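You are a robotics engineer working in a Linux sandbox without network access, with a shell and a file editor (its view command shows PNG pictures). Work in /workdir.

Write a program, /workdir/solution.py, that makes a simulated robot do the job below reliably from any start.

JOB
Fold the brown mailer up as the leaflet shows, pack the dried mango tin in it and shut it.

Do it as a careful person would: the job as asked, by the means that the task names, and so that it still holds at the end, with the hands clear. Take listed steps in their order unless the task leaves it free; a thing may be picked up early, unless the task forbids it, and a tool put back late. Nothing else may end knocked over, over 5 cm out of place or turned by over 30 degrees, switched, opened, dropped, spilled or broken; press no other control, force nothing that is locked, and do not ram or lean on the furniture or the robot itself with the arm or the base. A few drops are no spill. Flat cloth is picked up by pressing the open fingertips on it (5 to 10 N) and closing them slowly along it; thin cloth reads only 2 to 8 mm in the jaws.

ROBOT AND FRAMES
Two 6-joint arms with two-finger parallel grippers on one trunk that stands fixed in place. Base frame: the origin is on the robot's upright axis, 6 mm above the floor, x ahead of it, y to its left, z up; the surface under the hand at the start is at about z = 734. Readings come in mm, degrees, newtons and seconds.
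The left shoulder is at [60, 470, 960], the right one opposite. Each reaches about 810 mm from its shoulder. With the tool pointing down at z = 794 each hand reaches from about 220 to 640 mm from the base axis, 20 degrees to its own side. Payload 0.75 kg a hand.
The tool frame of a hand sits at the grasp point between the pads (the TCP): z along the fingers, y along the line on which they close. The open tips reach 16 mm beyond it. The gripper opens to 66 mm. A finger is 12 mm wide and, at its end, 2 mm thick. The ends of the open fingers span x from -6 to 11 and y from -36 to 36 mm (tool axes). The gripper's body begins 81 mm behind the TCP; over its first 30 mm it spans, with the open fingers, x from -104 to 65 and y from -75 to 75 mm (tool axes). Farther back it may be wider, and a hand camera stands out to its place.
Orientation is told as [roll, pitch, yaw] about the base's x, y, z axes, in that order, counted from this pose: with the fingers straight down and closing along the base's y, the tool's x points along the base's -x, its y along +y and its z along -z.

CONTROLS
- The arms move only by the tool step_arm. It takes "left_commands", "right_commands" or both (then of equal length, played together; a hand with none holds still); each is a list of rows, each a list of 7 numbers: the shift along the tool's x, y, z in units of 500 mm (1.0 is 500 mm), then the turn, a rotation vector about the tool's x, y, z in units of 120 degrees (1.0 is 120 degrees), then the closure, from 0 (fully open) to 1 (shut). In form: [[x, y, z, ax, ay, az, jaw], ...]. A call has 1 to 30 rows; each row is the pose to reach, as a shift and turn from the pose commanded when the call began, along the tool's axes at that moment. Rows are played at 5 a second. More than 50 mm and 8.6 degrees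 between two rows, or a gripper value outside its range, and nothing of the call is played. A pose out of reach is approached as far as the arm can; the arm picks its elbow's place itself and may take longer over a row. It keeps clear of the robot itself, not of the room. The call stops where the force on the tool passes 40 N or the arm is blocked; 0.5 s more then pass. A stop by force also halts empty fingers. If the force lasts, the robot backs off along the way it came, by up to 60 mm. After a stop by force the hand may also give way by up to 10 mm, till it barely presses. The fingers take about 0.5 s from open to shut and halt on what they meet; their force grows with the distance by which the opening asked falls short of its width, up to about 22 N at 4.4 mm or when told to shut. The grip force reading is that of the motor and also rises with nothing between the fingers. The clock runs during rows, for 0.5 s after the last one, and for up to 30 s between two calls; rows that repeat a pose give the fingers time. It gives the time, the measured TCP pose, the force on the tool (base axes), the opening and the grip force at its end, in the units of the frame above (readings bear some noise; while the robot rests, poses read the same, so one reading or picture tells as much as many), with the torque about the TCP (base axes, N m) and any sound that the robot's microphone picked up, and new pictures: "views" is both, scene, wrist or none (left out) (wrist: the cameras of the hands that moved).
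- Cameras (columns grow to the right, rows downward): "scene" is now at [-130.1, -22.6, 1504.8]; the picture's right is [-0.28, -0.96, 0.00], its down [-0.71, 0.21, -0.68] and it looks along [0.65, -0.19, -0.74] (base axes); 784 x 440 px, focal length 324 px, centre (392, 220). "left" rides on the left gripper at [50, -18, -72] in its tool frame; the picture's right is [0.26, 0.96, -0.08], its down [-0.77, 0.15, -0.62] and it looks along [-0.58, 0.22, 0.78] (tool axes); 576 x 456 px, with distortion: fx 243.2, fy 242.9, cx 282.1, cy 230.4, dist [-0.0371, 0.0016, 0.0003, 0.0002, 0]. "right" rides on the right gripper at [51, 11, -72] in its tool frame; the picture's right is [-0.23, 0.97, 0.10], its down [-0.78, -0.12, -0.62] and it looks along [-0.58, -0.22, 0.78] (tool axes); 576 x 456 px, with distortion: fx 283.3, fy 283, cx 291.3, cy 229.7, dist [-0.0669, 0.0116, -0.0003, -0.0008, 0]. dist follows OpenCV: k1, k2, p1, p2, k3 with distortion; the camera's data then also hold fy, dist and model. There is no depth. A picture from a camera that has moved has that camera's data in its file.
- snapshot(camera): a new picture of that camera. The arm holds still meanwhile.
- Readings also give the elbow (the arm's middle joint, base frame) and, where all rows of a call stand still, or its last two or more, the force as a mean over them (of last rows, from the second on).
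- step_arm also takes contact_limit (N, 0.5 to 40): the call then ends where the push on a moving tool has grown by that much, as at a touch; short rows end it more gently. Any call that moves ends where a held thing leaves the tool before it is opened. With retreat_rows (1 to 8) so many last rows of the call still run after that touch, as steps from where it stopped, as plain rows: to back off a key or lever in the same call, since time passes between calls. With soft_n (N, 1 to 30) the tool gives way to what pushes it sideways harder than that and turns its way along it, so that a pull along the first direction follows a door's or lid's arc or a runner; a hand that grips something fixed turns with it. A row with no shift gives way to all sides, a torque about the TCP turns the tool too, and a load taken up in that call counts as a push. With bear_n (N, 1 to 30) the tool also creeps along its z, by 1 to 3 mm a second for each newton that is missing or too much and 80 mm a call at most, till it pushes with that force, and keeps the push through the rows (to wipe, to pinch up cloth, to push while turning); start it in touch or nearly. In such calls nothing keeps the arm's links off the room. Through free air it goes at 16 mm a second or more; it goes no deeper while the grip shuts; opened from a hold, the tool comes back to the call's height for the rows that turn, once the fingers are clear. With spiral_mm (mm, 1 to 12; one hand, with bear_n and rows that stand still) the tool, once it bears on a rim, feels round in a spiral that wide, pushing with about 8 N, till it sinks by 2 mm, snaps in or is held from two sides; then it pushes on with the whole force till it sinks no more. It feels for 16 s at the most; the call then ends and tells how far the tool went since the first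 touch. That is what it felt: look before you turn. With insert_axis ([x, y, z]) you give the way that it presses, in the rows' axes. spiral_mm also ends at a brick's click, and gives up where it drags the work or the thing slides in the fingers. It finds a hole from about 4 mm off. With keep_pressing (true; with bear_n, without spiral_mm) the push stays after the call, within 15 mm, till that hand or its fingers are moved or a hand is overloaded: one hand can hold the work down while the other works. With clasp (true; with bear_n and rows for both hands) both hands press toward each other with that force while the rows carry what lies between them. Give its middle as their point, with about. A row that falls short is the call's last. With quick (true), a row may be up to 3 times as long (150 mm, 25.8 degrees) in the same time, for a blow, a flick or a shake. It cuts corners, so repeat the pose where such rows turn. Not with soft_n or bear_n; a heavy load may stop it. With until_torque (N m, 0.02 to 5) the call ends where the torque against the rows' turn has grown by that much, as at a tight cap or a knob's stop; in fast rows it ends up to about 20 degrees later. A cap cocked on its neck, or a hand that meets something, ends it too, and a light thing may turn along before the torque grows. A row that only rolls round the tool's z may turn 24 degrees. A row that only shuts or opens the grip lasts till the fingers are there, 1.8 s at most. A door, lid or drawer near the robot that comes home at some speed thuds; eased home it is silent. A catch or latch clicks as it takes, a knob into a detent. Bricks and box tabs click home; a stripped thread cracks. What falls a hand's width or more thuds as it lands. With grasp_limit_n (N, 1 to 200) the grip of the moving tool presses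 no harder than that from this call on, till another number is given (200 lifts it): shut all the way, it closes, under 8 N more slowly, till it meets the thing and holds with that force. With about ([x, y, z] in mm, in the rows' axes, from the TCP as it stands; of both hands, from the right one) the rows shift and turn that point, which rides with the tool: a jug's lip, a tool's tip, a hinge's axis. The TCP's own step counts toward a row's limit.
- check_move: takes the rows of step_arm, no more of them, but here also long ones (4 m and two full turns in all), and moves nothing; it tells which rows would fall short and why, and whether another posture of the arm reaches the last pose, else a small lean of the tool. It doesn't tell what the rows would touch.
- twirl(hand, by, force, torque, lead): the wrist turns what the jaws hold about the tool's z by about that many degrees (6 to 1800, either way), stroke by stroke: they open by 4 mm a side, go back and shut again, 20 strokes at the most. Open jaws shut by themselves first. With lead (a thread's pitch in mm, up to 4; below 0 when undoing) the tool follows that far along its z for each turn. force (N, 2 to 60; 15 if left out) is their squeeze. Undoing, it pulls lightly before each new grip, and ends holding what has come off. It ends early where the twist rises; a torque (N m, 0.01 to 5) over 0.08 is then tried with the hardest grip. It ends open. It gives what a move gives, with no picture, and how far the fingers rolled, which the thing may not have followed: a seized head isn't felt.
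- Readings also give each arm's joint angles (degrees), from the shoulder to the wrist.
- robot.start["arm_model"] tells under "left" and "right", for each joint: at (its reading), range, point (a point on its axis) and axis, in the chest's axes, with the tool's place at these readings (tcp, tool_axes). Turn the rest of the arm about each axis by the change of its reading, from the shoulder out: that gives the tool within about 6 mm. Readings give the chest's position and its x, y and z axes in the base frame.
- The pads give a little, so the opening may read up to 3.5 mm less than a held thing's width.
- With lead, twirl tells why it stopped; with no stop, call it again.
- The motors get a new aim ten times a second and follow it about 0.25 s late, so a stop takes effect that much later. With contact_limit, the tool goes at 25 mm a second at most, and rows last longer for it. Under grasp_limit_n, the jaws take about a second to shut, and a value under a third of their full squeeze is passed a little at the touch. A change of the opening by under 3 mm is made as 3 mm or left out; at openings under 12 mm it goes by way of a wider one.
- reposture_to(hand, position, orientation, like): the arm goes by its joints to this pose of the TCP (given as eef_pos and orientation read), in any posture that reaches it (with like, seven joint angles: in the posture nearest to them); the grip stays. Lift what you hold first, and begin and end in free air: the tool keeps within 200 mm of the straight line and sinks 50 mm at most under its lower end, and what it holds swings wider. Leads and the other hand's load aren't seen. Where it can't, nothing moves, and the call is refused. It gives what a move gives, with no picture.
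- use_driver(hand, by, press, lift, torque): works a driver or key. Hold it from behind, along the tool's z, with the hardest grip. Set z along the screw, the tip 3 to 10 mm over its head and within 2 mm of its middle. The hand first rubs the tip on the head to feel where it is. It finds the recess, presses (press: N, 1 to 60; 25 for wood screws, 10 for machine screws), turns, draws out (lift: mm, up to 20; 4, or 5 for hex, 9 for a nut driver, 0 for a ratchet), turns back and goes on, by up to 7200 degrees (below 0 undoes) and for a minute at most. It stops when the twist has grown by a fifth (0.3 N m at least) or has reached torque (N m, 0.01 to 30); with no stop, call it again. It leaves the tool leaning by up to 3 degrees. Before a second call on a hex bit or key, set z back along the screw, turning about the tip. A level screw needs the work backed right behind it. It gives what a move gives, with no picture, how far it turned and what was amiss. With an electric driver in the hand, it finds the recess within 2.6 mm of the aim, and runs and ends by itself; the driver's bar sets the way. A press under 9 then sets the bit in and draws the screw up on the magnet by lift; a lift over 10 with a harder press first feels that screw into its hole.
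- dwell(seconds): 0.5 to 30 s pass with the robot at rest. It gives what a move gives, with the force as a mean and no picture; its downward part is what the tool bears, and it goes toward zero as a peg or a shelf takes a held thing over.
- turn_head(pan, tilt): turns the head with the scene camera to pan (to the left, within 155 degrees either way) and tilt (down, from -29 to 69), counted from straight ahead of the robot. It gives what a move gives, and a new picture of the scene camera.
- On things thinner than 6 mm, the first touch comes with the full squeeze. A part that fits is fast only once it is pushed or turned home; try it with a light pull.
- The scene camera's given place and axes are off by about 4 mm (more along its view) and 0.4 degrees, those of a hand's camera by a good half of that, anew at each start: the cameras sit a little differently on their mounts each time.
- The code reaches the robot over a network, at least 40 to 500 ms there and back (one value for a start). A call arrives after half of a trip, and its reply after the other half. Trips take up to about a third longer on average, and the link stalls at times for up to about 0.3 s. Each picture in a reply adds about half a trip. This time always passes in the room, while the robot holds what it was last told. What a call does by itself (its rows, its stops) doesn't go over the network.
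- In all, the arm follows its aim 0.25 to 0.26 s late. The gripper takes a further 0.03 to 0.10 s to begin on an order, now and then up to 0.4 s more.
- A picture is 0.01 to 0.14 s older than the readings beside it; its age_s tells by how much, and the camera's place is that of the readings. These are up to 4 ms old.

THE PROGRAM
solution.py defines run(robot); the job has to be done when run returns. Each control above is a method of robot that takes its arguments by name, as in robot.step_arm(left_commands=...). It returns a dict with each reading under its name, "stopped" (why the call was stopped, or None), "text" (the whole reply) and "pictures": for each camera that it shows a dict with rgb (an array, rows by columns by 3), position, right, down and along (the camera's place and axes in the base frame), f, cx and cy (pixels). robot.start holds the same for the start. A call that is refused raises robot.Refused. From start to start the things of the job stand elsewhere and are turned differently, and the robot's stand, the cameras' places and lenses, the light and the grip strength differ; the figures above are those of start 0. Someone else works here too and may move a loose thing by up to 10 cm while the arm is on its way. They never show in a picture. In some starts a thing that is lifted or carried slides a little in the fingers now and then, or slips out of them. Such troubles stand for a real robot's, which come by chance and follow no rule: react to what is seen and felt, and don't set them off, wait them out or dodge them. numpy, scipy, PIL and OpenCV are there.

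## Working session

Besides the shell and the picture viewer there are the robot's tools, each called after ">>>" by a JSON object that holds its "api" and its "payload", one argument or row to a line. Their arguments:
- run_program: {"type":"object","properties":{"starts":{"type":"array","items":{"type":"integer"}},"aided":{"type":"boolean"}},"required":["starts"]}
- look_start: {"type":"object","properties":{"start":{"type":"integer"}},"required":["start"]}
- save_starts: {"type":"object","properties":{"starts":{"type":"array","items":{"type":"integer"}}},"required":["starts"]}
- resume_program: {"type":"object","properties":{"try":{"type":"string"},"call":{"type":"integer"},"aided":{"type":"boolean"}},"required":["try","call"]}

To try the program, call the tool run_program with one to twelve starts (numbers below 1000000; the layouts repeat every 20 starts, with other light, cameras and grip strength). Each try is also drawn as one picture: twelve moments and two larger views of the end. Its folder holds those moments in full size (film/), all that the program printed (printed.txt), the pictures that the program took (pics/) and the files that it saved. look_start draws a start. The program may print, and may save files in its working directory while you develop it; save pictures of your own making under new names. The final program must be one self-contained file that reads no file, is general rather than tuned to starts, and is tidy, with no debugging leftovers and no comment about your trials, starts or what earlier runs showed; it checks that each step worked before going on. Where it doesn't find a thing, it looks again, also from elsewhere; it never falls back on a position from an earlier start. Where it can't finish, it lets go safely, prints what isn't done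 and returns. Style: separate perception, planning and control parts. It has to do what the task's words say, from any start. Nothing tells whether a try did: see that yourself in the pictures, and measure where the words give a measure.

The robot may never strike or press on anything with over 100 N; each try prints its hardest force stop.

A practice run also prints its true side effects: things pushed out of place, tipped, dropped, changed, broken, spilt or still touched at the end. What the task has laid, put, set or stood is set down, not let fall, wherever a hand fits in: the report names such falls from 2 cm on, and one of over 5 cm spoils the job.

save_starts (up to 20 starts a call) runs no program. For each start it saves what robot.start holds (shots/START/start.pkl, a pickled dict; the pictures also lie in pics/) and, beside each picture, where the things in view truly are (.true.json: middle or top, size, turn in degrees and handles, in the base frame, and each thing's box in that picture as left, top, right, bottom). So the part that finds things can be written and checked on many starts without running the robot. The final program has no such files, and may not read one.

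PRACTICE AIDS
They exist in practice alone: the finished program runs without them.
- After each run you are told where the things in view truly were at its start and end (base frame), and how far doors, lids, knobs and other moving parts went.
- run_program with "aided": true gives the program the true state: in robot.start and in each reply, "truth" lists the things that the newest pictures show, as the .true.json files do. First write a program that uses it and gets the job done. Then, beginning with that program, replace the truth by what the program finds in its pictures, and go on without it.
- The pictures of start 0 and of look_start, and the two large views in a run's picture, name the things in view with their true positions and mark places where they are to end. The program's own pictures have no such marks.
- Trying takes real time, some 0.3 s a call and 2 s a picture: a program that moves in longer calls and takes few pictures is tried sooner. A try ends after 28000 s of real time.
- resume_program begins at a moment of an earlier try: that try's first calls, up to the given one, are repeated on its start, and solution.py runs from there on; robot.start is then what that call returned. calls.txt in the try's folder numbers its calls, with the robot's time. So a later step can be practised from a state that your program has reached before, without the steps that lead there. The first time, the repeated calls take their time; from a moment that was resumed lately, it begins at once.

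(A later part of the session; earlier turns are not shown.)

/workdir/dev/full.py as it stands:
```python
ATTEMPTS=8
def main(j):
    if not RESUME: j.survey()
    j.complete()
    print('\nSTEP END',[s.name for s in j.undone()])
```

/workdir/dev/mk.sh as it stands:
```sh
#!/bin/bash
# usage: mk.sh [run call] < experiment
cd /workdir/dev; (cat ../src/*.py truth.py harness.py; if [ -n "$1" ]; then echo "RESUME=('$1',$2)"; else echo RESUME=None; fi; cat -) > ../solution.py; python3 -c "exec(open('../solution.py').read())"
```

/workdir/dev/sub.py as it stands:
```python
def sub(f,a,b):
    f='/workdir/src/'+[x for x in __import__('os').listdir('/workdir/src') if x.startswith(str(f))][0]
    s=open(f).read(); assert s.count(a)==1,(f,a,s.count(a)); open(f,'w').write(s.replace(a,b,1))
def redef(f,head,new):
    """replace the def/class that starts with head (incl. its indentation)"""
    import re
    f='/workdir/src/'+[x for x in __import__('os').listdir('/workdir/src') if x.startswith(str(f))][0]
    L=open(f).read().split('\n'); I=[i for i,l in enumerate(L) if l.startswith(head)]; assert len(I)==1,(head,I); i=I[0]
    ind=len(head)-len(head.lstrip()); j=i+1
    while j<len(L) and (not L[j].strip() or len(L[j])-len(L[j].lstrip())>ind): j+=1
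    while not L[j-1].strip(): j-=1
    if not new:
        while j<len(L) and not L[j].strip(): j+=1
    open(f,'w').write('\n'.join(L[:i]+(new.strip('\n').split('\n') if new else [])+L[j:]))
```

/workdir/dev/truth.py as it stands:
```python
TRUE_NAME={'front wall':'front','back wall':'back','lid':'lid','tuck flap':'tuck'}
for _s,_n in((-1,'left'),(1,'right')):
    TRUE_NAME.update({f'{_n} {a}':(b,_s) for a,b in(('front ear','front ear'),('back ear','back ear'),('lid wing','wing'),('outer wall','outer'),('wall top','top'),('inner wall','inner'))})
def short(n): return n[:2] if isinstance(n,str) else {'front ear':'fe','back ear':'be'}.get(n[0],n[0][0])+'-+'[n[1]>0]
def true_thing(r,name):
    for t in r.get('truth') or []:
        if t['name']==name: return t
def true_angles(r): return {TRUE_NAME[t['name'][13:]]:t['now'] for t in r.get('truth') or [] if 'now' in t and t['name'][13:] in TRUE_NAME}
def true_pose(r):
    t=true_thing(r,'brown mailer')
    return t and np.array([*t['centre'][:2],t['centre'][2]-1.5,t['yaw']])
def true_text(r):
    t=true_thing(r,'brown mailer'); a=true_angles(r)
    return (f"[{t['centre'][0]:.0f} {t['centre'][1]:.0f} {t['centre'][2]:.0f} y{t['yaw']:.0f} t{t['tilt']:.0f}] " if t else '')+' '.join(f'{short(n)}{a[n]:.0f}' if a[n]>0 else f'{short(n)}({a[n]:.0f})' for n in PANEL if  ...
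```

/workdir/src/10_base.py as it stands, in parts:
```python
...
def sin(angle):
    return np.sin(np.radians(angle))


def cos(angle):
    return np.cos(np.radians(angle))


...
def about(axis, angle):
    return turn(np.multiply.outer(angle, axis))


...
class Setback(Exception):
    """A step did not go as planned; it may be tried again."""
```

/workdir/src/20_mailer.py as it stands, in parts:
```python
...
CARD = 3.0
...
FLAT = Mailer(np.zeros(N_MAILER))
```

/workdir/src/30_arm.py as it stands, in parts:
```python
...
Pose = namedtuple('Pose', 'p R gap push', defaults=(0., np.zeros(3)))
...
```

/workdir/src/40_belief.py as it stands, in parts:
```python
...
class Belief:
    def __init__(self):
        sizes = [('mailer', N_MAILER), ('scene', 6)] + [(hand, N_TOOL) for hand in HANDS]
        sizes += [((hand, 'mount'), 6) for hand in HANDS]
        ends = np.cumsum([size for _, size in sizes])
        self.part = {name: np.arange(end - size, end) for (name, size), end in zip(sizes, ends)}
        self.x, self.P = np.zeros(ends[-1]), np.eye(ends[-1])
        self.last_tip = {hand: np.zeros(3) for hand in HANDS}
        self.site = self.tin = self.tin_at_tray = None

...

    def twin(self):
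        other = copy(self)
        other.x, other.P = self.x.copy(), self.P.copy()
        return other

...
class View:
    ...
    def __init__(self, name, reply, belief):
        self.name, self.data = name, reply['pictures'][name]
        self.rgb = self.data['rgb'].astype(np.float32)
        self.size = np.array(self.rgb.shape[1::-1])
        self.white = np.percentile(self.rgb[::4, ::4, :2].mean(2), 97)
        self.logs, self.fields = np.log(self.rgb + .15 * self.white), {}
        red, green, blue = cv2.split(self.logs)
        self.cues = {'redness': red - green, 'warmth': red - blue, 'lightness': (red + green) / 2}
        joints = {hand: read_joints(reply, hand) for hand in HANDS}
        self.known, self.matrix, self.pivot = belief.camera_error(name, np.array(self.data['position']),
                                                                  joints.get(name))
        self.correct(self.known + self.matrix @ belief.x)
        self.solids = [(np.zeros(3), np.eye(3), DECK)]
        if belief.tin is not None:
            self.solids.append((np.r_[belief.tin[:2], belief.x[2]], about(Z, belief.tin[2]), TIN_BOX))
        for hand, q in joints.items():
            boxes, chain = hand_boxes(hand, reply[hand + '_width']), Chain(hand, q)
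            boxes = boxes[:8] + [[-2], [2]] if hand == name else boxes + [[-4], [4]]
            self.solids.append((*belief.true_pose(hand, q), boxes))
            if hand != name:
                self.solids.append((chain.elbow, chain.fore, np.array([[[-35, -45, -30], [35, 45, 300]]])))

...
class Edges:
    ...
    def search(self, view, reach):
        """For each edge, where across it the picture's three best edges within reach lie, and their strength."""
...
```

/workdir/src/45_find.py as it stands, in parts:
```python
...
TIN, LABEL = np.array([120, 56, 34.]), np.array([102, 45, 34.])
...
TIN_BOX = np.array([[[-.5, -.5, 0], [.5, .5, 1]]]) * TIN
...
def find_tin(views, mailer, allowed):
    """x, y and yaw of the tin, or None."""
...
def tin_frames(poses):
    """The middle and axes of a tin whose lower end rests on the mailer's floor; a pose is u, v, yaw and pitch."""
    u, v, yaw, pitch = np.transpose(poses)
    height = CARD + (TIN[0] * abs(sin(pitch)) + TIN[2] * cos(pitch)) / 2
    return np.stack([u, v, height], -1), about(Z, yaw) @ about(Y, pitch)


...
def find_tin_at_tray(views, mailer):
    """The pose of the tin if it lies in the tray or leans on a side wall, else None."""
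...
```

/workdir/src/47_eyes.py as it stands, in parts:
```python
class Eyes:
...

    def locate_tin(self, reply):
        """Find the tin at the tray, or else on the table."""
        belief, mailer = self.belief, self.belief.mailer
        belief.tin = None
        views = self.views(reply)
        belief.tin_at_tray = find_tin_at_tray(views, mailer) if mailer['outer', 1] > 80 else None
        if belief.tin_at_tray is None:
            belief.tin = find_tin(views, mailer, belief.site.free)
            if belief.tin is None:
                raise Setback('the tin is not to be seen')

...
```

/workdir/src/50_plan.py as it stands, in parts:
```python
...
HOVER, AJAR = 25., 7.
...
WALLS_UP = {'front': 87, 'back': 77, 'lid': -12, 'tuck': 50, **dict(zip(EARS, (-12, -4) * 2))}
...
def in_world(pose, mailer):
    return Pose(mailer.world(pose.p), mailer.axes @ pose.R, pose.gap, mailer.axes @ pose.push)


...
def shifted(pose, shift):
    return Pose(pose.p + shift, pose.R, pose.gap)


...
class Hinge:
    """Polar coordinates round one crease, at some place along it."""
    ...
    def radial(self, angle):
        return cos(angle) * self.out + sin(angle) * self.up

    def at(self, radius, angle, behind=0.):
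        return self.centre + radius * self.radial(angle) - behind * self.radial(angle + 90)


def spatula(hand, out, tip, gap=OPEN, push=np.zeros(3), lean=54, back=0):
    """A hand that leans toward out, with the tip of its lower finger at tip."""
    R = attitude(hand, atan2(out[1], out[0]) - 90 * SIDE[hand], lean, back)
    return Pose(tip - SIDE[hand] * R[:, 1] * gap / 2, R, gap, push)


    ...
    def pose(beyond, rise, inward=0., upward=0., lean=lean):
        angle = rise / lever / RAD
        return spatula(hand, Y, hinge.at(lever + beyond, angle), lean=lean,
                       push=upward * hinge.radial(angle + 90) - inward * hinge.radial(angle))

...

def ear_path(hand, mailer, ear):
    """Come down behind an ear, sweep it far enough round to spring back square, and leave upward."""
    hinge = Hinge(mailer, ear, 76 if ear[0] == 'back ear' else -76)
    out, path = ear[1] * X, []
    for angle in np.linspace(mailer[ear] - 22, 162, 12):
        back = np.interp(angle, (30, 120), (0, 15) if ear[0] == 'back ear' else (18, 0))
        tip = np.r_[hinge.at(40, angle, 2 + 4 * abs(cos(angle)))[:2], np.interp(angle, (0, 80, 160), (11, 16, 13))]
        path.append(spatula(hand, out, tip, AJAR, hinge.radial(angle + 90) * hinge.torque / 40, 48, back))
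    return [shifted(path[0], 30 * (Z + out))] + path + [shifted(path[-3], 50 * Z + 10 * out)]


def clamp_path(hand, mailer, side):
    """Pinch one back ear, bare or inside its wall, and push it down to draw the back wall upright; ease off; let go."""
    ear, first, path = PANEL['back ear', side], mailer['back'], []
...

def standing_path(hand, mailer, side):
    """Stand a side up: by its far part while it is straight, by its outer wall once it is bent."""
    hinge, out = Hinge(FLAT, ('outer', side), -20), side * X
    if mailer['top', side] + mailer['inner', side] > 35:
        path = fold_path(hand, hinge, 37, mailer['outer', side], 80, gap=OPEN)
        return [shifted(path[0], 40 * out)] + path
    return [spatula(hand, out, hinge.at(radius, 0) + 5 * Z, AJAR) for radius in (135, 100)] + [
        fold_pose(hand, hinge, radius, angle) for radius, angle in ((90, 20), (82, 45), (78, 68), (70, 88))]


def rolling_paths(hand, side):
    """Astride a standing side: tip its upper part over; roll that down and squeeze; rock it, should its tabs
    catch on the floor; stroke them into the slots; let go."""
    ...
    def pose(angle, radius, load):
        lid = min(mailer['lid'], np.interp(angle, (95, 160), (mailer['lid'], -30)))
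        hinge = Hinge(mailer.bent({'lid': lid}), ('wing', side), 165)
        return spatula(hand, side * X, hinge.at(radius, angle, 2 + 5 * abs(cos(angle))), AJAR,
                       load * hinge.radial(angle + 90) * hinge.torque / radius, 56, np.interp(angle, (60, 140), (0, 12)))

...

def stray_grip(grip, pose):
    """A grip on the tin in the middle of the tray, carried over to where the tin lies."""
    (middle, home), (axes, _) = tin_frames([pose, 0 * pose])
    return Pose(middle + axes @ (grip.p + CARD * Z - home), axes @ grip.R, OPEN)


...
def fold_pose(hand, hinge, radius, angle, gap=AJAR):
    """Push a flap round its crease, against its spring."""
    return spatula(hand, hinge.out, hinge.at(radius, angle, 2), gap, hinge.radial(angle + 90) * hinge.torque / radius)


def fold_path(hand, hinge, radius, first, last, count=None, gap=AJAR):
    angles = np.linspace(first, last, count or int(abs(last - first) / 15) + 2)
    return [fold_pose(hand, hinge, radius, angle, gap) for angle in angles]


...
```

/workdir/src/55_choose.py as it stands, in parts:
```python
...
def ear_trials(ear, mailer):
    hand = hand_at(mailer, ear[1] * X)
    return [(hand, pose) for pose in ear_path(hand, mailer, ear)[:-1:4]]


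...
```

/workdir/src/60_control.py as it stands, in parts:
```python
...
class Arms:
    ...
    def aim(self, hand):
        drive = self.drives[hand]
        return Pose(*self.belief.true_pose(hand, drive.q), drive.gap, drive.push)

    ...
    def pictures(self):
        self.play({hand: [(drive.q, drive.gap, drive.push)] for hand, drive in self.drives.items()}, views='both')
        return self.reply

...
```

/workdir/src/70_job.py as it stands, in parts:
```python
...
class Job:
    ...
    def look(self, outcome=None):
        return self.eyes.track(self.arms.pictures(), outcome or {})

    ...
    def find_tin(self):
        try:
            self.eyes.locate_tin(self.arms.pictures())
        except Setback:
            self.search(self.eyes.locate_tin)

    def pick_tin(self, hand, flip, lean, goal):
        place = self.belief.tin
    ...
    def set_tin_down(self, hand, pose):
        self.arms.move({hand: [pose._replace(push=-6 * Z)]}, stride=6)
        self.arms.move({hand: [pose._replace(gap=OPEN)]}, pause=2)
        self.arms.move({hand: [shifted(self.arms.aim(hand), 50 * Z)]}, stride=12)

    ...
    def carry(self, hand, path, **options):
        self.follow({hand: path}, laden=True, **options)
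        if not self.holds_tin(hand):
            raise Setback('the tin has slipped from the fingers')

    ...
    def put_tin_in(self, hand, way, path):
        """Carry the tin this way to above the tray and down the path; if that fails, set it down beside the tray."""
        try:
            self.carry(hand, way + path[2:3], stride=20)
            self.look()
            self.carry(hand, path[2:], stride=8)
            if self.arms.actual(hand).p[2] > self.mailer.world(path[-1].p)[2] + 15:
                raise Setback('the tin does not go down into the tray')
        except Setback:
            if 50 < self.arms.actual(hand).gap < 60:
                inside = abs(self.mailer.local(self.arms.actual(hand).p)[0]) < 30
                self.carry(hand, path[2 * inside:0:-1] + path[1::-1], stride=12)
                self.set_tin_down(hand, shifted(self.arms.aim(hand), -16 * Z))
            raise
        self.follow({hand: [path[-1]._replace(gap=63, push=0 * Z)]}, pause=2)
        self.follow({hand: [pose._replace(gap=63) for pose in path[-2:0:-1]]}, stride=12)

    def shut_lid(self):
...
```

```bash
cd /workdir && python3 - <<'E'
exec(open('/workdir/dev/sub.py').read())
sub(40,'''        if belief.tin is not None:
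            self.solids.append((np.r_[belief.tin[:2], belief.x[2]], about(Z, belief.tin[2]), TIN_BOX))
''','''        if tin := belief.tin_frame():
            self.solids.append((tin.p, tin.R, TIN_BOX + [[-6], [6]]))
''')
sub(40,"self.site = self.tin = self.tin_at_tray = None","self.site = self.tin = self.tin_at_tray = self.tin_aloft = None")
sub(40,'''    def twin(self):''','''    def tin_frame(self):
        """The middle of the tin's bottom and its axes, on the table, at the tray or in a hand; None if unknown."""
        if self.tin is not None:
            return Pose(np.r_[self.tin[:2], self.x[2]], about(Z, self.tin[2]))
        if self.tin_at_tray is not None:
            middle, axes = tin_frames(self.tin_at_tray)
            return in_world(Pose(middle - axes[:, 2] * TIN[2] / 2, axes), self.mailer)
        return self.tin_aloft

    def twin(self):''')
sub(70,'''            self.carry(hand, way + path[2:3], stride=20)
            self.look()
''','''            self.carry(hand, way + path[2:3], stride=20)
            self.belief.tin_aloft = in_world(carried(path[2], path[-1]), self.mailer)
            self.look()
''')
sub(70,'''                self.set_tin_down(hand, shifted(self.arms.aim(hand), -16 * Z))
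            raise
''','''                self.set_tin_down(hand, shifted(self.arms.aim(hand), -16 * Z))
            raise
        finally:
            self.belief.tin_aloft = None
''')
sub(50,'''def stray_grip(''','''def carried(pose, last):
    """The tin's bottom and axes with the hand at pose, if it lies in the middle of the tray with the hand at last."""
    axes = pose.R @ last.R.T
    return Pose(pose.p + axes @ (CARD * Z - last.p), axes)


def stray_grip(''')
redef(50,'def ear_path','''
def ear_path(hand, mailer, ear):
    """Reach low behind an ear, sweep it far enough round to spring back square, and leave upward."""
    hinge = Hinge(mailer, ear, 76 if ear[0] == 'back ear' else -76)
    out, rise, path = ear[1] * X, 40 * max(hinge.up[2] - cos(WALLS_UP['back']), 0), []
    for angle in np.linspace(mailer[ear] - 22 - rise, 162, 12):
        back = np.interp(angle, (30, 120), (0, 15) if ear[0] == 'back ear' else (18, 0))
        height = max(np.interp(angle, (0, 80, 160), (11, 16, 13)) + rise * sin(angle), 6)
        tip = np.r_[hinge.at(40, angle, 2 + 4 * abs(cos(angle)))[:2], height]
        path.append(spatula(hand, out, tip, AJAR, hinge.radial(angle + 90) * hinge.torque / 40, 48, back))
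    entry = [shifted(path[0], (beyond + rise) * out + height * Z) for beyond, height in ((34, 30), (28, 0))]
    return entry + path + [shifted(path[-3], 50 * Z + 10 * out)]
''')
sub(55,"ear_path(hand, mailer, ear)[:-1:4]","ear_path(hand, mailer, ear)[1:-1:4]")
redef(50,'def standing_path','''
def standing_path(hand, mailer, side):
    """Stand a side up, by its far part while it is straight and by its outer wall once it is bent;
    then open the jaws so that the lower finger passes well outside its top creases."""
    hinge, out = Hinge(FLAT, ('outer', side), -20), side * X
    if mailer['top', side] + mailer['inner', side] > 30:
        path = fold_path(hand, hinge, 40, mailer['outer', side], 85)
        return [shifted(path[0], 45 * out)] + path + [spatula(hand, out, np.array([99 * side, -20, 40]), 25)]
    return ([spatula(hand, out, hinge.at(radius, 0) + 5 * Z, AJAR) for radius in (135, 100)]
            + [fold_pose(hand, hinge, radius, angle) for radius, angle in ((90, 20), (82, 45), (78, 68), (70, 88))]
            + [spatula(hand, out, np.array([107 * side, -20, 44]), 42, -2 * out)])
''')
sub(70,'''        try:
            self.eyes.locate_tin(self.arms.pictures())
        except Setback:
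            self.search(self.eyes.locate_tin)
''','''        if not self.eyes.finds_tin_at_tray(self.eyes.views(self.arms.pictures())):
            self.search(self.eyes.locate_tin)
''')
redef(47,'    def locate_tin','''
    def finds_tin_at_tray(self, views):
        mailer = self.belief.mailer
        self.belief.tin_at_tray = find_tin_at_tray(views, mailer) if mailer['outer', 1] > 80 else None
        return self.belief.tin_at_tray is not None

    def locate_tin(self, reply):
        """Find the tin at the tray, or else on the table."""
        belief = self.belief
        belief.tin = None
        views = self.views(reply)
        if not self.finds_tin_at_tray(views):
            belief.tin = find_tin(views, belief.mailer, belief.site.free)
            if belief.tin is None:
                raise Setback('the tin is not to be seen')
''')
E
grep -h -A4 "STEP.*raise the front" runs/09[4-9]*/printed.txt runs/1*/printed.txt | grep "=>" | sed 's/.*\] //' | awk '{print $1,$2}' | sort | tr '\n' ';'; dev/mk.sh < dev/full.py
```

```text
fr86 ba76;fr86 ba76;fr86 ba82;fr87 ba75;fr87 ba76;fr87 ba77;fr87 ba78;fr87 ba78;fr87 ba79;fr88 ba78;fr88 ba78;fr88 ba78;fr88 ba79;fr88 ba79;fr88 ba79;fr88 ba80;fr88 ba80;fr88 ba81;fr89 ba80;fr89 ba80;fr90 ba81;
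```

>>> {"api": "run_program", "payload": {
  "starts": [124,126,128],
  "aided": true
}}

```text
start 124: the program crashed; ended at 895 s after 257 calls; force stops 0; side effects: none; picture: runs/115_start124/film.png
truly, at the start (base frame, mm): brown mailer middle [394.0, -13.0, 751.0], turned -46.0 degrees; dried mango tin middle [306.0, -250.0, 767.0], turned 32.0 degrees; brown mailer inside top [396.0, -11.0, 753.0], turned -46.0 degrees; brown mailer right front ear middle [414.0, -151.0, 751.0], turned to -0.0 degrees (shut 90.0, open 0.0); brown mailer right inner wall middle [517.0, -140.0, 751.0], turned to 0.0 degrees (shut 90.0, open 0.0); brown mailer right wall top middle [497.0, -119.0, 751.0], turned to 0.0 degrees (shut 90.0, open 0.0); brown mailer right outer wall middle [476.0, -97.0, 751.0], turned to -0.0 degrees (shut 90.0, open 0.0); brown mailer front wall middle [334.0, -71.0, 751.0], turned to 0.0 degrees (shut 90.0, open 0.0); brown mailer left outer wall middle [311.0, 71.0, 751.0], turned to -0.0 degrees (shut 90.0, open 0.0); brown mailer left wall top middle [291.0, 92.0, 751.0], turned to 0.0 degrees (shut 90.0, open 0.0); brown mailer left front ear middle [257.0, 10.0, 751.0], turned to -0.0 degrees (shut 90.0, open 0.0); brown mailer left inner wall middle [270.0, 113.0, 751.0], turned to 0.0 degrees (shut 90.0, open 0.0); brown mailer left back ear middle [374.0, 124.0, 751.0], turned to 0.0 degrees (shut 90.0, open 0.0); brown mailer right back ear middle [530.0, -36.0, 751.0], turned to 0.0 degrees (shut 90.0, open 0.0); brown mailer back wall middle [453.0, 45.0, 751.0], turned to -0.0 degrees (shut 90.0, open 0.0); brown mailer left lid wing middle [443.0, 173.0, 751.0], turned to 0.0 degrees (shut 90.0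, open 0.0)
truly, at the end (base frame, mm): brown mailer left wall top middle [394.0, 92.0, 804.0], turned to 91.5 degrees (shut 90.0, open 0.0); brown mailer right wall top middle [396.0, -84.0, 804.0], turned to 92.8 degrees (shut 90.0, open 0.0); brown mailer right outer wall middle [396.0, -87.0, 778.0], turned to 89.5 degrees (shut 90.0, open 0.0); brown mailer left outer wall middle [394.0, 95.0, 778.0], turned to 89.5 degrees (shut 90.0, open 0.0); brown mailer left lid wing middle [394.0, 84.0, 783.0], turned to 88.8 degrees (shut 90.0, open 0.0); brown mailer right lid wing middle [396.0, -76.0, 783.0], turned to 89.3 degrees (shut 90.0, open 0.0); brown mailer left inner wall middle [394.0, 88.0, 778.0], turned to 87.8 degrees (shut 90.0, open 0.0); brown mailer right inner wall middle [396.0, -80.0, 778.0], turned to 86.4 degrees (shut 90.0, open 0.0); brown mailer lid middle [395.0, 4.0, 802.0], turned to 91.0 degrees (shut 90.0, open 0.0); brown mailer front wall middle [338.0, 3.0, 777.0], turned to 89.0 degrees (shut 90.0, open 0.0); brown mailer tuck flap middle [341.0, 3.0, 777.0], turned to 88.5 degrees (shut 90.0, open 0.0); brown mailer back wall middle [451.0, 5.0, 778.0], turned to 91.4 degrees (shut 90.0, open 0.0)
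truly, parts that move: brown mailer right front ear turns from 90 (shut) to 0 (open) degrees: -0 at the start, -32.5 to 171.9 on the way, 89.5 at the end; brown mailer right inner wall turns from 90 (shut) to 0 (open) degrees: 0 at the start, 0 to 108.9 on the way, 86.4 at the end; brown mailer right wall top turns from 90 (shut) to 0 (open) degrees: 0 at the start, 0 to 94.1 on the way, 92.8 at the end; brown mailer right outer wall turns from 90 (shut) to 0 (open) degrees: -0 at the start, -0 to 90.5 on the way, 89.5 at the end; brown mailer front wall turns from 90 (shut) to 0 (open) degrees: 0 at the start, 0 to 150.3 on the way, 89 at the end; brown mailer left outer wall turns from 90 (shut) to 0 (open) degrees: -0 at the start, -0 to 90.5 on the way, 89.5 at the end; brown mailer left wall top turns from 90 (shut) to 0 (open) degrees: 0 at the start, 0 to 96.6 on the way, 91.5 at the end; brown mailer left front ear turns from 90 (shut) to 0 (open) degrees: -0 at the start, -32.5 to 172 on the way, 89.5 at the end
14) tu55 be-90 w-86 t-92 i-88 o+90 t+93 i+86
#231 801s look q0.87 [391 -5 749 y-89] fr90 ba90 li(-16) tu57 fe-90 be-90 w-87 o-90 t-90 i-90 fe+90 be+90 w+91 o+90 t+90 i+90 | [390 -2 751 y-89 t0] tu55 fe-90 be-90 w-86 o-90 t-92 i-88 fe+90 be+90 w+89 o+90 t+93 i+86
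  => [390 -2 751 y-89 t0] tu55 fe-90 be-90 w-86 o-90 t-92 i-88 fe+90 be+90 w+89 o+90 t+93 i+86 
STEP #231 801s pack the tin
#239 833s look q0.92 [391 -5 749 y-89] fr90 ba90 li(-16) tu57 fe-90 be-90 w-87 o-90 t-90 i-90 fe+90 be+90 w+91 o+90 t+90 i+90 | [390 -2 751 y-89 t0] fr89 ba89 li(-15) w-86 o-90 t-92 i-88 fe+90 be+90 w+89 o+90 t+93 i+86
#244 850s look q0.88 [395 -3 749 y-90] fr90 ba90 li(-16) tu57 fe-90 be-90 w-87 o-90 t-90 i-90 fe+90 be+90 w+91 o+90 t+90 i+90 | [393 1 751 y-89 t0] tu55 fe-90 be-90 w-86 o-90 t-92 i-88 fe+90 be+90 w+89 o+90 t+93 i+86
  => [393 1 751 y-89 t0] tu55 fe-90 be-90 w-86 o-90 t-92 i-88 fe+90 be+90 w+89 o+90 t+93 i+86 
STEP #244 850s find the tin
#247 856s look q0.89 [395 -3 749 y-90] fr90 ba90 li(-16) tu57 fe-90 be-90 w-87 o-90 t-90 i-90 fe+90 be+90 w+91 o+90 t+90 i+90 | [393 1 751 y-89 t0] tu55 fe-90 be-90 w-86 o-90 t-92 i-88 fe+90 be+90 w+89 o+90 t+93 i+86
  => [393 1 751 y-89 t0] tu55 fe-90 be-90 w-86 o-90 t-92 i-88 fe+90 be+90 w+89 o+90 t+93 i+86 
STEP #247 856s shut the lid
#249 862s look q0.89 [395 -3 749 y-90] fr90 ba90 li(-16) tu57 fe-90 be-90 w-87 o-90 t-90 i-90 fe+90 be+90 w+91 o+90 t+90 i+90 | [393 1 751 y-89 t0] ba89 li(-15) tu55 fe-90 be-90 w-86 o-90 t-92 i-88 w+89 o+90 t+93 i+86
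#252 875s look q0.89 [395 -3 749 y-90] fr90 ba90 li44 tu122 fe-90 be-90 w-87 o-90 t-90 i-90 fe+90 be+90 w+91 o+89 t+90 i+90 | [393 1 751 y-89 t0] fr89 ba91 li42 tu122 fe-90 w-86 t-92 i-88 w+89 o+90 t+93 i+86
#257 894s look q0.91 [397 1 749 y-90] fr90 ba90 li91 tu82 fe-90 be-90 w-87 o-90 t-90 i-90 fe+90 be+90 w+91 o+90 t+90 i+90 | fr89 ba91 li91 tu88 w-89 o-90 t-92 i-88 w+89 o+90 t+93 i+86
  => fr89 ba91 li91 tu88 w-89 o-90 t-92 i-88 w+89 o+90 t+93 i+86 

STEP END []
Traceback (most recent call last):
  File "solution.py", line 2341, in run
    TAP.snap(); pickle.dump(TAP.log,open('log.pkl','wb')); print(' '*2500)
                ~~~~~~~~~~~^^^^^^^^^^^^^^^^^^^^^^^^^^^^^^
_pickle.PicklingError: Can't pickle <class '<run_path>.Pose'>: import of module '<run_path>' failed

start 126: the program crashed; ended at 882 s after 268 calls; force stops 0; side effects: none; picture: runs/115_start126/film.png
truly, at the start (base frame, mm): brown mailer middle [338.0, 115.0, 740.0], turned -112.0 degrees; dried mango tin middle [489.0, -259.0, 755.0], turned 120.0 degrees; brown mailer inside top [341.0, 113.0, 741.0], turned -112.0 degrees; brown mailer front wall middle [261.0, 145.0, 740.0], turned to 0.0 degrees (shut 90.0, open 0.0); brown mailer back wall middle [415.0, 84.0, 740.0], turned to -0.0 degrees (shut 90.0, open 0.0); brown mailer left outer wall middle [381.0, 224.0, 740.0], turned to -0.0 degrees (shut 90.0, open 0.0); brown mailer left front ear middle [303.0, 249.0, 740.0], turned to -0.0 degrees (shut 90.0, open 0.0); brown mailer right outer wall middle [294.0, 6.0, 740.0], turned to -0.0 degrees (shut 90.0, open 0.0); brown mailer right back ear middle [372.0, -20.0, 740.0], turned to 0.0 degrees (shut 90.0, open 0.0); brown mailer left wall top middle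 [392.0, 252.0, 740.0], turned to 0.0 degrees (shut 90.0, open 0.0); brown mailer left back ear middle [455.0, 189.0, 740.0], turned to 0.0 degrees (shut 90.0, open 0.0); brown mailer right lid wing middle [455.0, -38.0, 740.0], turned to 0.0 degrees (shut 90.0, open 0.0); brown mailer right front ear middle [220.0, 40.0, 740.0], turned to -0.0 degrees (shut 90.0, open 0.0); brown mailer right inner wall middle [273.0, -50.0, 740.0], turned to 0.0 degrees (shut 90.0, open 0.0); brown mailer right wall top middle [284.0, -22.0, 740.0], turned to 0.0 degrees (shut 90.0, open 0.0); brown mailer left inner wall middle [402.0, 279.0, 740.0], turned to 0.0 degrees (shut 90.0, open 0.0)
truly, at the end (base frame, mm): brown mailer left wall top middle [396.0, 92.0, 793.0], turned to 91.6 degrees (shut 90.0, open 0.0); brown mailer right wall top middle [389.0, -83.0, 792.0], turned to 92.8 degrees (shut 90.0, open 0.0); brown mailer right outer wall middle [389.0, -86.0, 766.0], turned to 89.5 degrees (shut 90.0, open 0.0); brown mailer left outer wall middle [396.0, 96.0, 766.0], turned to 89.5 degrees (shut 90.0, open 0.0); brown mailer left lid wing middle [396.0, 85.0, 771.0], turned to 88.8 degrees (shut 90.0, open 0.0); brown mailer right lid wing middle [390.0, -75.0, 771.0], turned to 88.8 degrees (shut 90.0, open 0.0); brown mailer right inner wall middle [389.0, -79.0, 766.0], turned to 86.4 degrees (shut 90.0, open 0.0); brown mailer left inner wall middle [396.0, 89.0, 766.0], turned to 87.7 degrees (shut 90.0, open 0.0); brown mailer lid middle [393.0, 5.0, 790.0], turned to 91.2 degrees (shut 90.0, open 0.0); brown mailer front wall middle [336.0, 7.0, 766.0], turned to 89.2 degrees (shut 90.0, open 0.0); brown mailer tuck flap middle [339.0, 7.0, 765.0], turned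 to 88.3 degrees (shut 90.0, open 0.0); brown mailer back wall middle [449.0, 3.0, 766.0], turned to 91.2 degrees (shut 90.0, open 0.0); leaflet middle [717.0, 145.0, 871.0], turned -67.0 degrees
truly, parts that move: brown mailer front wall turns from 90 (shut) to 0 (open) degrees: 0 at the start, 0 to 150.4 on the way, 89.2 at the end; brown mailer back wall turns from 90 (shut) to 0 (open) degrees: -0 at the start, -0.5 to 145.5 on the way, 91.2 at the end; brown mailer left outer wall turns from 90 (shut) to 0 (open) degrees: -0 at the start, -0 to 90.5 on the way, 89.5 at the end; brown mailer left front ear turns from 90 (shut) to 0 (open) degrees: -0 at the start, -30.8 to 172 on the way, 89.5 at the end; brown mailer right outer wall turns from 90 (shut) to 0 (open) degrees: -0 at the start, -0 to 90.5 on the way, 89.5 at the end; brown mailer right back ear turns from 90 (shut) to 0 (open) degrees: 0 at the start, -19.3 to 167.8 on the way, 89.5 at the end; brown mailer left wall top turns from 90 (shut) to 0 (open) degrees: 0 at the start, 0 to 94.1 on the way, 91.6 at the end; brown mailer left back ear turns from 90 (shut) to 0 (open) degrees: 0 at the start, -19.3 to 167.1 on the way, 89.5 at the end
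Trying to pack the tin: the tin has been moved.
#241 802s look q0.77 [384 0 737 y-90] fr90 ba90 li(-15) tu53 fe-90 be-90 w-83 o-90 t-90 i-90 fe+90 be+90 w+85 o+90 t+90 i+90 | [385 -1 740 y-90 t0] tu52 fe-90 be-90 w-83 o-90 t-92 i-88 fe+90 be+90 w+85 o+90 t+93 i+86
  => [385 -1 740 y-90 t0] tu52 fe-90 be-90 w-83 o-90 t-92 i-88 fe+90 be+90 w+85 o+90 t+93 i+86 
STEP #241 802s pack the tin
#250 827s look q0.74 [384 0 737 y-90] fr90 ba90 li(-15) tu53 fe-90 be-90 w-83 o-90 t-90 i-90 fe+90 be+90 w+86 o+90 t+90 i+90 | [385 -1 740 y-90 t0] fr90 ba89 li(-14) tu52 w-83 o-90 t-92 i-88 be+90 w+85 o+90 t+93 i+86
#255 842s look q0.79 [389 3 737 y-93] fr90 ba90 li(-16) tu53 fe-90 be-90 w-82 o-90 t-90 i-90 fe+90 be+90 w+86 o+90 t+90 i+90 | [390 2 740 y-92 t0] li(-14) tu52 fe-90 be-90 w-83 o-90 t-92 i-88 be+90 w+85 o+90 t+93 i+86
  => [390 2 740 y-92 t0] li(-14) tu52 fe-90 be-90 w-83 o-90 t-92 i-88 be+90 w+85 o+90 t+93 i+86 
STEP #255 842s find the tin
#258 847s look q0.78 [389 3 737 y-92] fr90 ba90 li(-16) tu54 fe-90 be-90 w-82 o-90 t-90 i-90 fe+90 be+90 w+86 o+90 t+90 i+90 | [390 2 740 y-92 t0] tu52 fe-90 be-90 w-83 o-90 t-92 i-88 fe+90 be+90 w+85 o+90 t+93 i+86
  => [390 2 740 y-92 t0] tu52 fe-90 be-90 w-83 o-90 t-92 i-88 fe+90 be+90 w+85 o+90 t+93 i+86 
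STEP #258 847s shut the lid
#260 852s look q0.82 [389 3 736 y-92] fr90 ba90 li(-16) tu53 fe-90 be-90 w-82 o-90 t-90 i-90 fe+90 be+90 w+86 o+90 t+90 i+90 | [390 2 740 y-92 t0] fr90 ba89 li(-14) tu52 fe-90 be-90 w-83 t-92 i-88 w+85 o+90 t+93 i+86
#263 864s look q0.85 [389 3 736 y-92] fr90 ba90 li46 tu120 fe-90 be-90 w-82 o-90 t-90 i-90 fe+90 be+90 w+86 o+90 t+90 i+90 | [391 2 740 y-92 t0] fr90 ba91 li44 tu120 fe-90 w-87 t-92 i-88 w+87 o+90 t+93 i+86
#268 882s look q0.87 [391 5 736 y-92] fr90 ba90 li93 tu83 fe-90 be-90 w-82 o-90 t-90 i-90 fe+90 be+90 w+86 o+90 t+90 i+90 | fr89 ba91 li91 tu88 w-89 o-90 t-92 i-88 w+89 o+90 t+93 i+86
  => fr89 ba91 li91 tu88 w-89 o-90 t-92 i-88 w+89 o+90 t+93 i+86 

STEP END []
Traceback (most recent call last):
  File "solution.py", line 2341, in run
    TAP.snap(); pickle.dump(TAP.log,open('log.pkl','wb')); print(' '*2500)
                ~~~~~~~~~~~^^^^^^^^^^^^^^^^^^^^^^^^^^^^^^
_pickle.PicklingError: Can't pickle <class '<run_path>.Pose'>: import of module '<run_path>' failed

start 128: the program crashed; ended at 970 s after 305 calls; force stops 0; side effects: none; picture: runs/115_start128/film.png
truly, at the start (base frame, mm): brown mailer middle [464.0, 144.0, 733.0], turned -26.0 degrees; dried mango tin middle [390.0, -71.0, 748.0], turned 117.0 degrees; brown mailer inside top [465.0, 147.0, 734.0], turned -26.0 degrees; brown mailer left wall top middle [331.0, 207.0, 733.0], turned to -0.0 degrees (shut 90.0, open 0.0); brown mailer left inner wall middle [304.0, 220.0, 733.0], turned to -0.0 degrees (shut 90.0, open 0.0); brown mailer left outer wall middle [358.0, 194.0, 733.0], turned to -0.0 degrees (shut 90.0, open 0.0); brown mailer front wall middle [428.0, 69.0, 733.0], turned to 0.0 degrees (shut 90.0, open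 0.0); brown mailer left back ear middle [398.0, 266.0, 733.0], turned to 0.0 degrees (shut 90.0, open 0.0); brown mailer left front ear middle [327.0, 118.0, 733.0], turned to -0.0 degrees (shut 90.0, open 0.0); brown mailer right front ear middle [530.0, 22.0, 733.0], turned to -0.0 degrees (shut 90.0, open 0.0); brown mailer left lid wing middle [446.0, 336.0, 733.0], turned to 0.0 degrees (shut 90.0, open 0.0); brown mailer back wall middle [499.0, 219.0, 733.0], turned to -0.0 degrees (shut 90.0, open 0.0); brown mailer lid middle [534.0, 292.0, 733.0], turned to -0.0 degrees (shut 90.0, open 0.0); leaflet middle [681.0, -124.0, 864.0], turned -138.0 degrees; brown mailer right outer wall middle [570.0, 93.0, 733.0], turned to -0.0 degrees (shut 90.0, open 0.0); brown mailer right wall top middle [597.0, 80.0, 733.0], turned to 0.0 degrees (shut 90.0, open 0.0)
truly, at the end (base frame, mm): brown mailer left wall top middle [401.0, 88.0, 786.0], turned to 91.5 degrees (shut 90.0, open 0.0); brown mailer right wall top middle [392.0, -87.0, 785.0], turned to 92.6 degrees (shut 90.0, open 0.0); brown mailer left outer wall middle [401.0, 92.0, 759.0], turned to 89.5 degrees (shut 90.0, open 0.0); brown mailer right outer wall middle [392.0, -90.0, 759.0], turned to 89.5 degrees (shut 90.0, open 0.0); brown mailer left lid wing middle [401.0, 80.0, 764.0], turned to 88.8 degrees (shut 90.0, open 0.0); brown mailer right lid wing middle [393.0, -79.0, 764.0], turned to 88.8 degrees (shut 90.0, open 0.0); brown mailer left inner wall middle [400.0, 84.0, 759.0], turned to 87.7 degrees (shut 90.0, open 0.0); brown mailer right inner wall middle [393.0, -83.0, 759.0], turned to 86.6 degrees (shut 90.0, open 0.0); brown mailer lid middle [397.0, 1.0, 783.0], turned to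 91.5 degrees (shut 90.0, open 0.0); brown mailer front wall middle [340.0, 3.0, 759.0], turned to 89.3 degrees (shut 90.0, open 0.0); brown mailer tuck flap middle [343.0, 3.0, 758.0], turned to 88.0 degrees (shut 90.0, open 0.0); brown mailer back wall middle [453.0, -2.0, 759.0], turned to 90.9 degrees (shut 90.0, open 0.0); leaflet middle [681.0, -124.0, 864.0], turned -138.0 degrees
truly, parts that move: brown mailer left wall top turns from 90 (shut) to 0 (open) degrees: -0 at the start, -0 to 94.1 on the way, 91.5 at the end; brown mailer left inner wall turns from 90 (shut) to 0 (open) degrees: -0 at the start, -0 to 107.9 on the way, 87.7 at the end; brown mailer left outer wall turns from 90 (shut) to 0 (open) degrees: -0 at the start, -0 to 90.5 on the way, 89.5 at the end; brown mailer front wall turns from 90 (shut) to 0 (open) degrees: 0 at the start, -0.1 to 148 on the way, 89.3 at the end; brown mailer left back ear turns from 90 (shut) to 0 (open) degrees: 0 at the start, -14.8 to 170.1 on the way, 89.5 at the end; brown mailer left front ear turns from 90 (shut) to 0 (open) degrees: -0 at the start, -25.7 to 170.8 on the way, 89.5 at the end; brown mailer right front ear turns from 90 (shut) to 0 (open) degrees: -0 at the start, -25.7 to 170.8 on the way, 89.5 at the end; brown mailer left lid wing turns from 90 (shut) to 0 (open) degrees: 0 at the start, 0 to 156.6 on the way, 88.8 at the end
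ba89 li(-17) fe-90 be-90 w-80 o-90 t-92 i-88 w+80 o+90 t+93 i+87
#279 897s look q0.82 [381 -6 733 y-91] fr90 ba90 li(-18) tu55 fe-90 be-90 w-81 o-90 t-90 i-90 fe+90 be+90 w+82 o+90 t+90 i+90 | [386 -3 733 y-91 t0] tu53 fe-90 be-90 w-80 o-90 t-92 i-88 fe+90 be+90 w+80 o+90 t+93 i+87
  => [386 -3 733 y-91 t0] tu53 fe-90 be-90 w-80 o-90 t-92 i-88 fe+90 be+90 w+80 o+90 t+93 i+87 
#287 916s look q0.82 [381 -6 733 y-91] fr90 ba90 li(-18) tu55 fe-90 be-90 w-81 o-90 t-90 i-90 fe+90 be+90 w+82 o+90 t+90 i+90 | [386 -3 733 y-91 t0] fr90 ba89 li(-16) tu53 w-80 o-90 t-92 i-88 be+90 w+80 o+90 t+93 i+87
#292 931s look q0.81 [387 -2 733 y-93] fr90 ba90 li(-18) tu54 fe-90 be-90 w-81 o-90 t-90 i-90 fe+90 be+90 w+82 o+90 t+90 i+90 | [392 0 733 y-92 t0] li(-17) tu53 fe-90 be-90 w-80 o-90 t-92 i-88 be+90 w+80 o+90 t+93 i+87
  => [392 0 733 y-92 t0] li(-17) tu53 fe-90 be-90 w-80 o-90 t-92 i-88 be+90 w+80 o+90 t+93 i+87 
STEP #292 931s find the tin
#295 935s look q0.79 [387 -2 733 y-93] fr90 ba90 li(-18) tu55 fe-90 be-90 w-82 o-90 t-90 i-90 fe+90 be+90 w+81 o+90 t+90 i+90 | [392 0 733 y-92 t0] li(-17) tu53 fe-90 be-90 w-80 o-90 t-92 i-88 be+90 w+80 o+90 t+93 i+87
  => [392 0 733 y-92 t0] li(-17) tu53 fe-90 be-90 w-80 o-90 t-92 i-88 be+90 w+80 o+90 t+93 i+87 
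STEP #295 935s shut the lid
#297 940s look q0.81 [387 -2 733 y-93] fr90 ba90 li(-18) tu54 fe-90 be-90 w-81 o-90 t-90 i-90 fe+90 be+90 w+82 o+90 t+90 i+90 | [392 0 733 y-92 t0] fr90 ba89 li(-17) tu53 fe-90 be-90 w-80 t-92 i-88 w+80 o+90 t+93 i+87
#300 952s look q0.80 [387 -3 733 y-93] fr90 ba90 li46 tu123 fe-90 be-90 w-81 o-90 t-90 i-90 fe+90 be+90 w+82 o+90 t+90 i+90 | [393 0 733 y-92 t0] fr90 ba91 li44 tu123 fe-90 w-87 t-92 i-88 w+87 o+90 t+93 i+87
#305 969s look q0.84 [391 -2 733 y-93] fr90 ba90 li93 tu83 fe-90 be-90 w-82 o-90 t-90 i-90 fe+90 be+90 w+81 o+90 t+90 i+90 | fr89 ba91 li92 tu88 w-89 o-90 t-92 i-88 w+89 o+90 t+93 i+87
  => fr89 ba91 li92 tu88 w-89 o-90 t-92 i-88 w+89 o+90 t+93 i+87 

STEP END []
Traceback (most recent call last):
  File "solution.py", line 2341, in run
    TAP.snap(); pickle.dump(TAP.log,open('log.pkl','wb')); print(' '*2500)
                ~~~~~~~~~~~^^^^^^^^^^^^^^^^^^^^^^^^^^^^^^
_pickle.PicklingError: Can't pickle <class '<run_path>.Pose'>: import of module '<run_path>' failed
```

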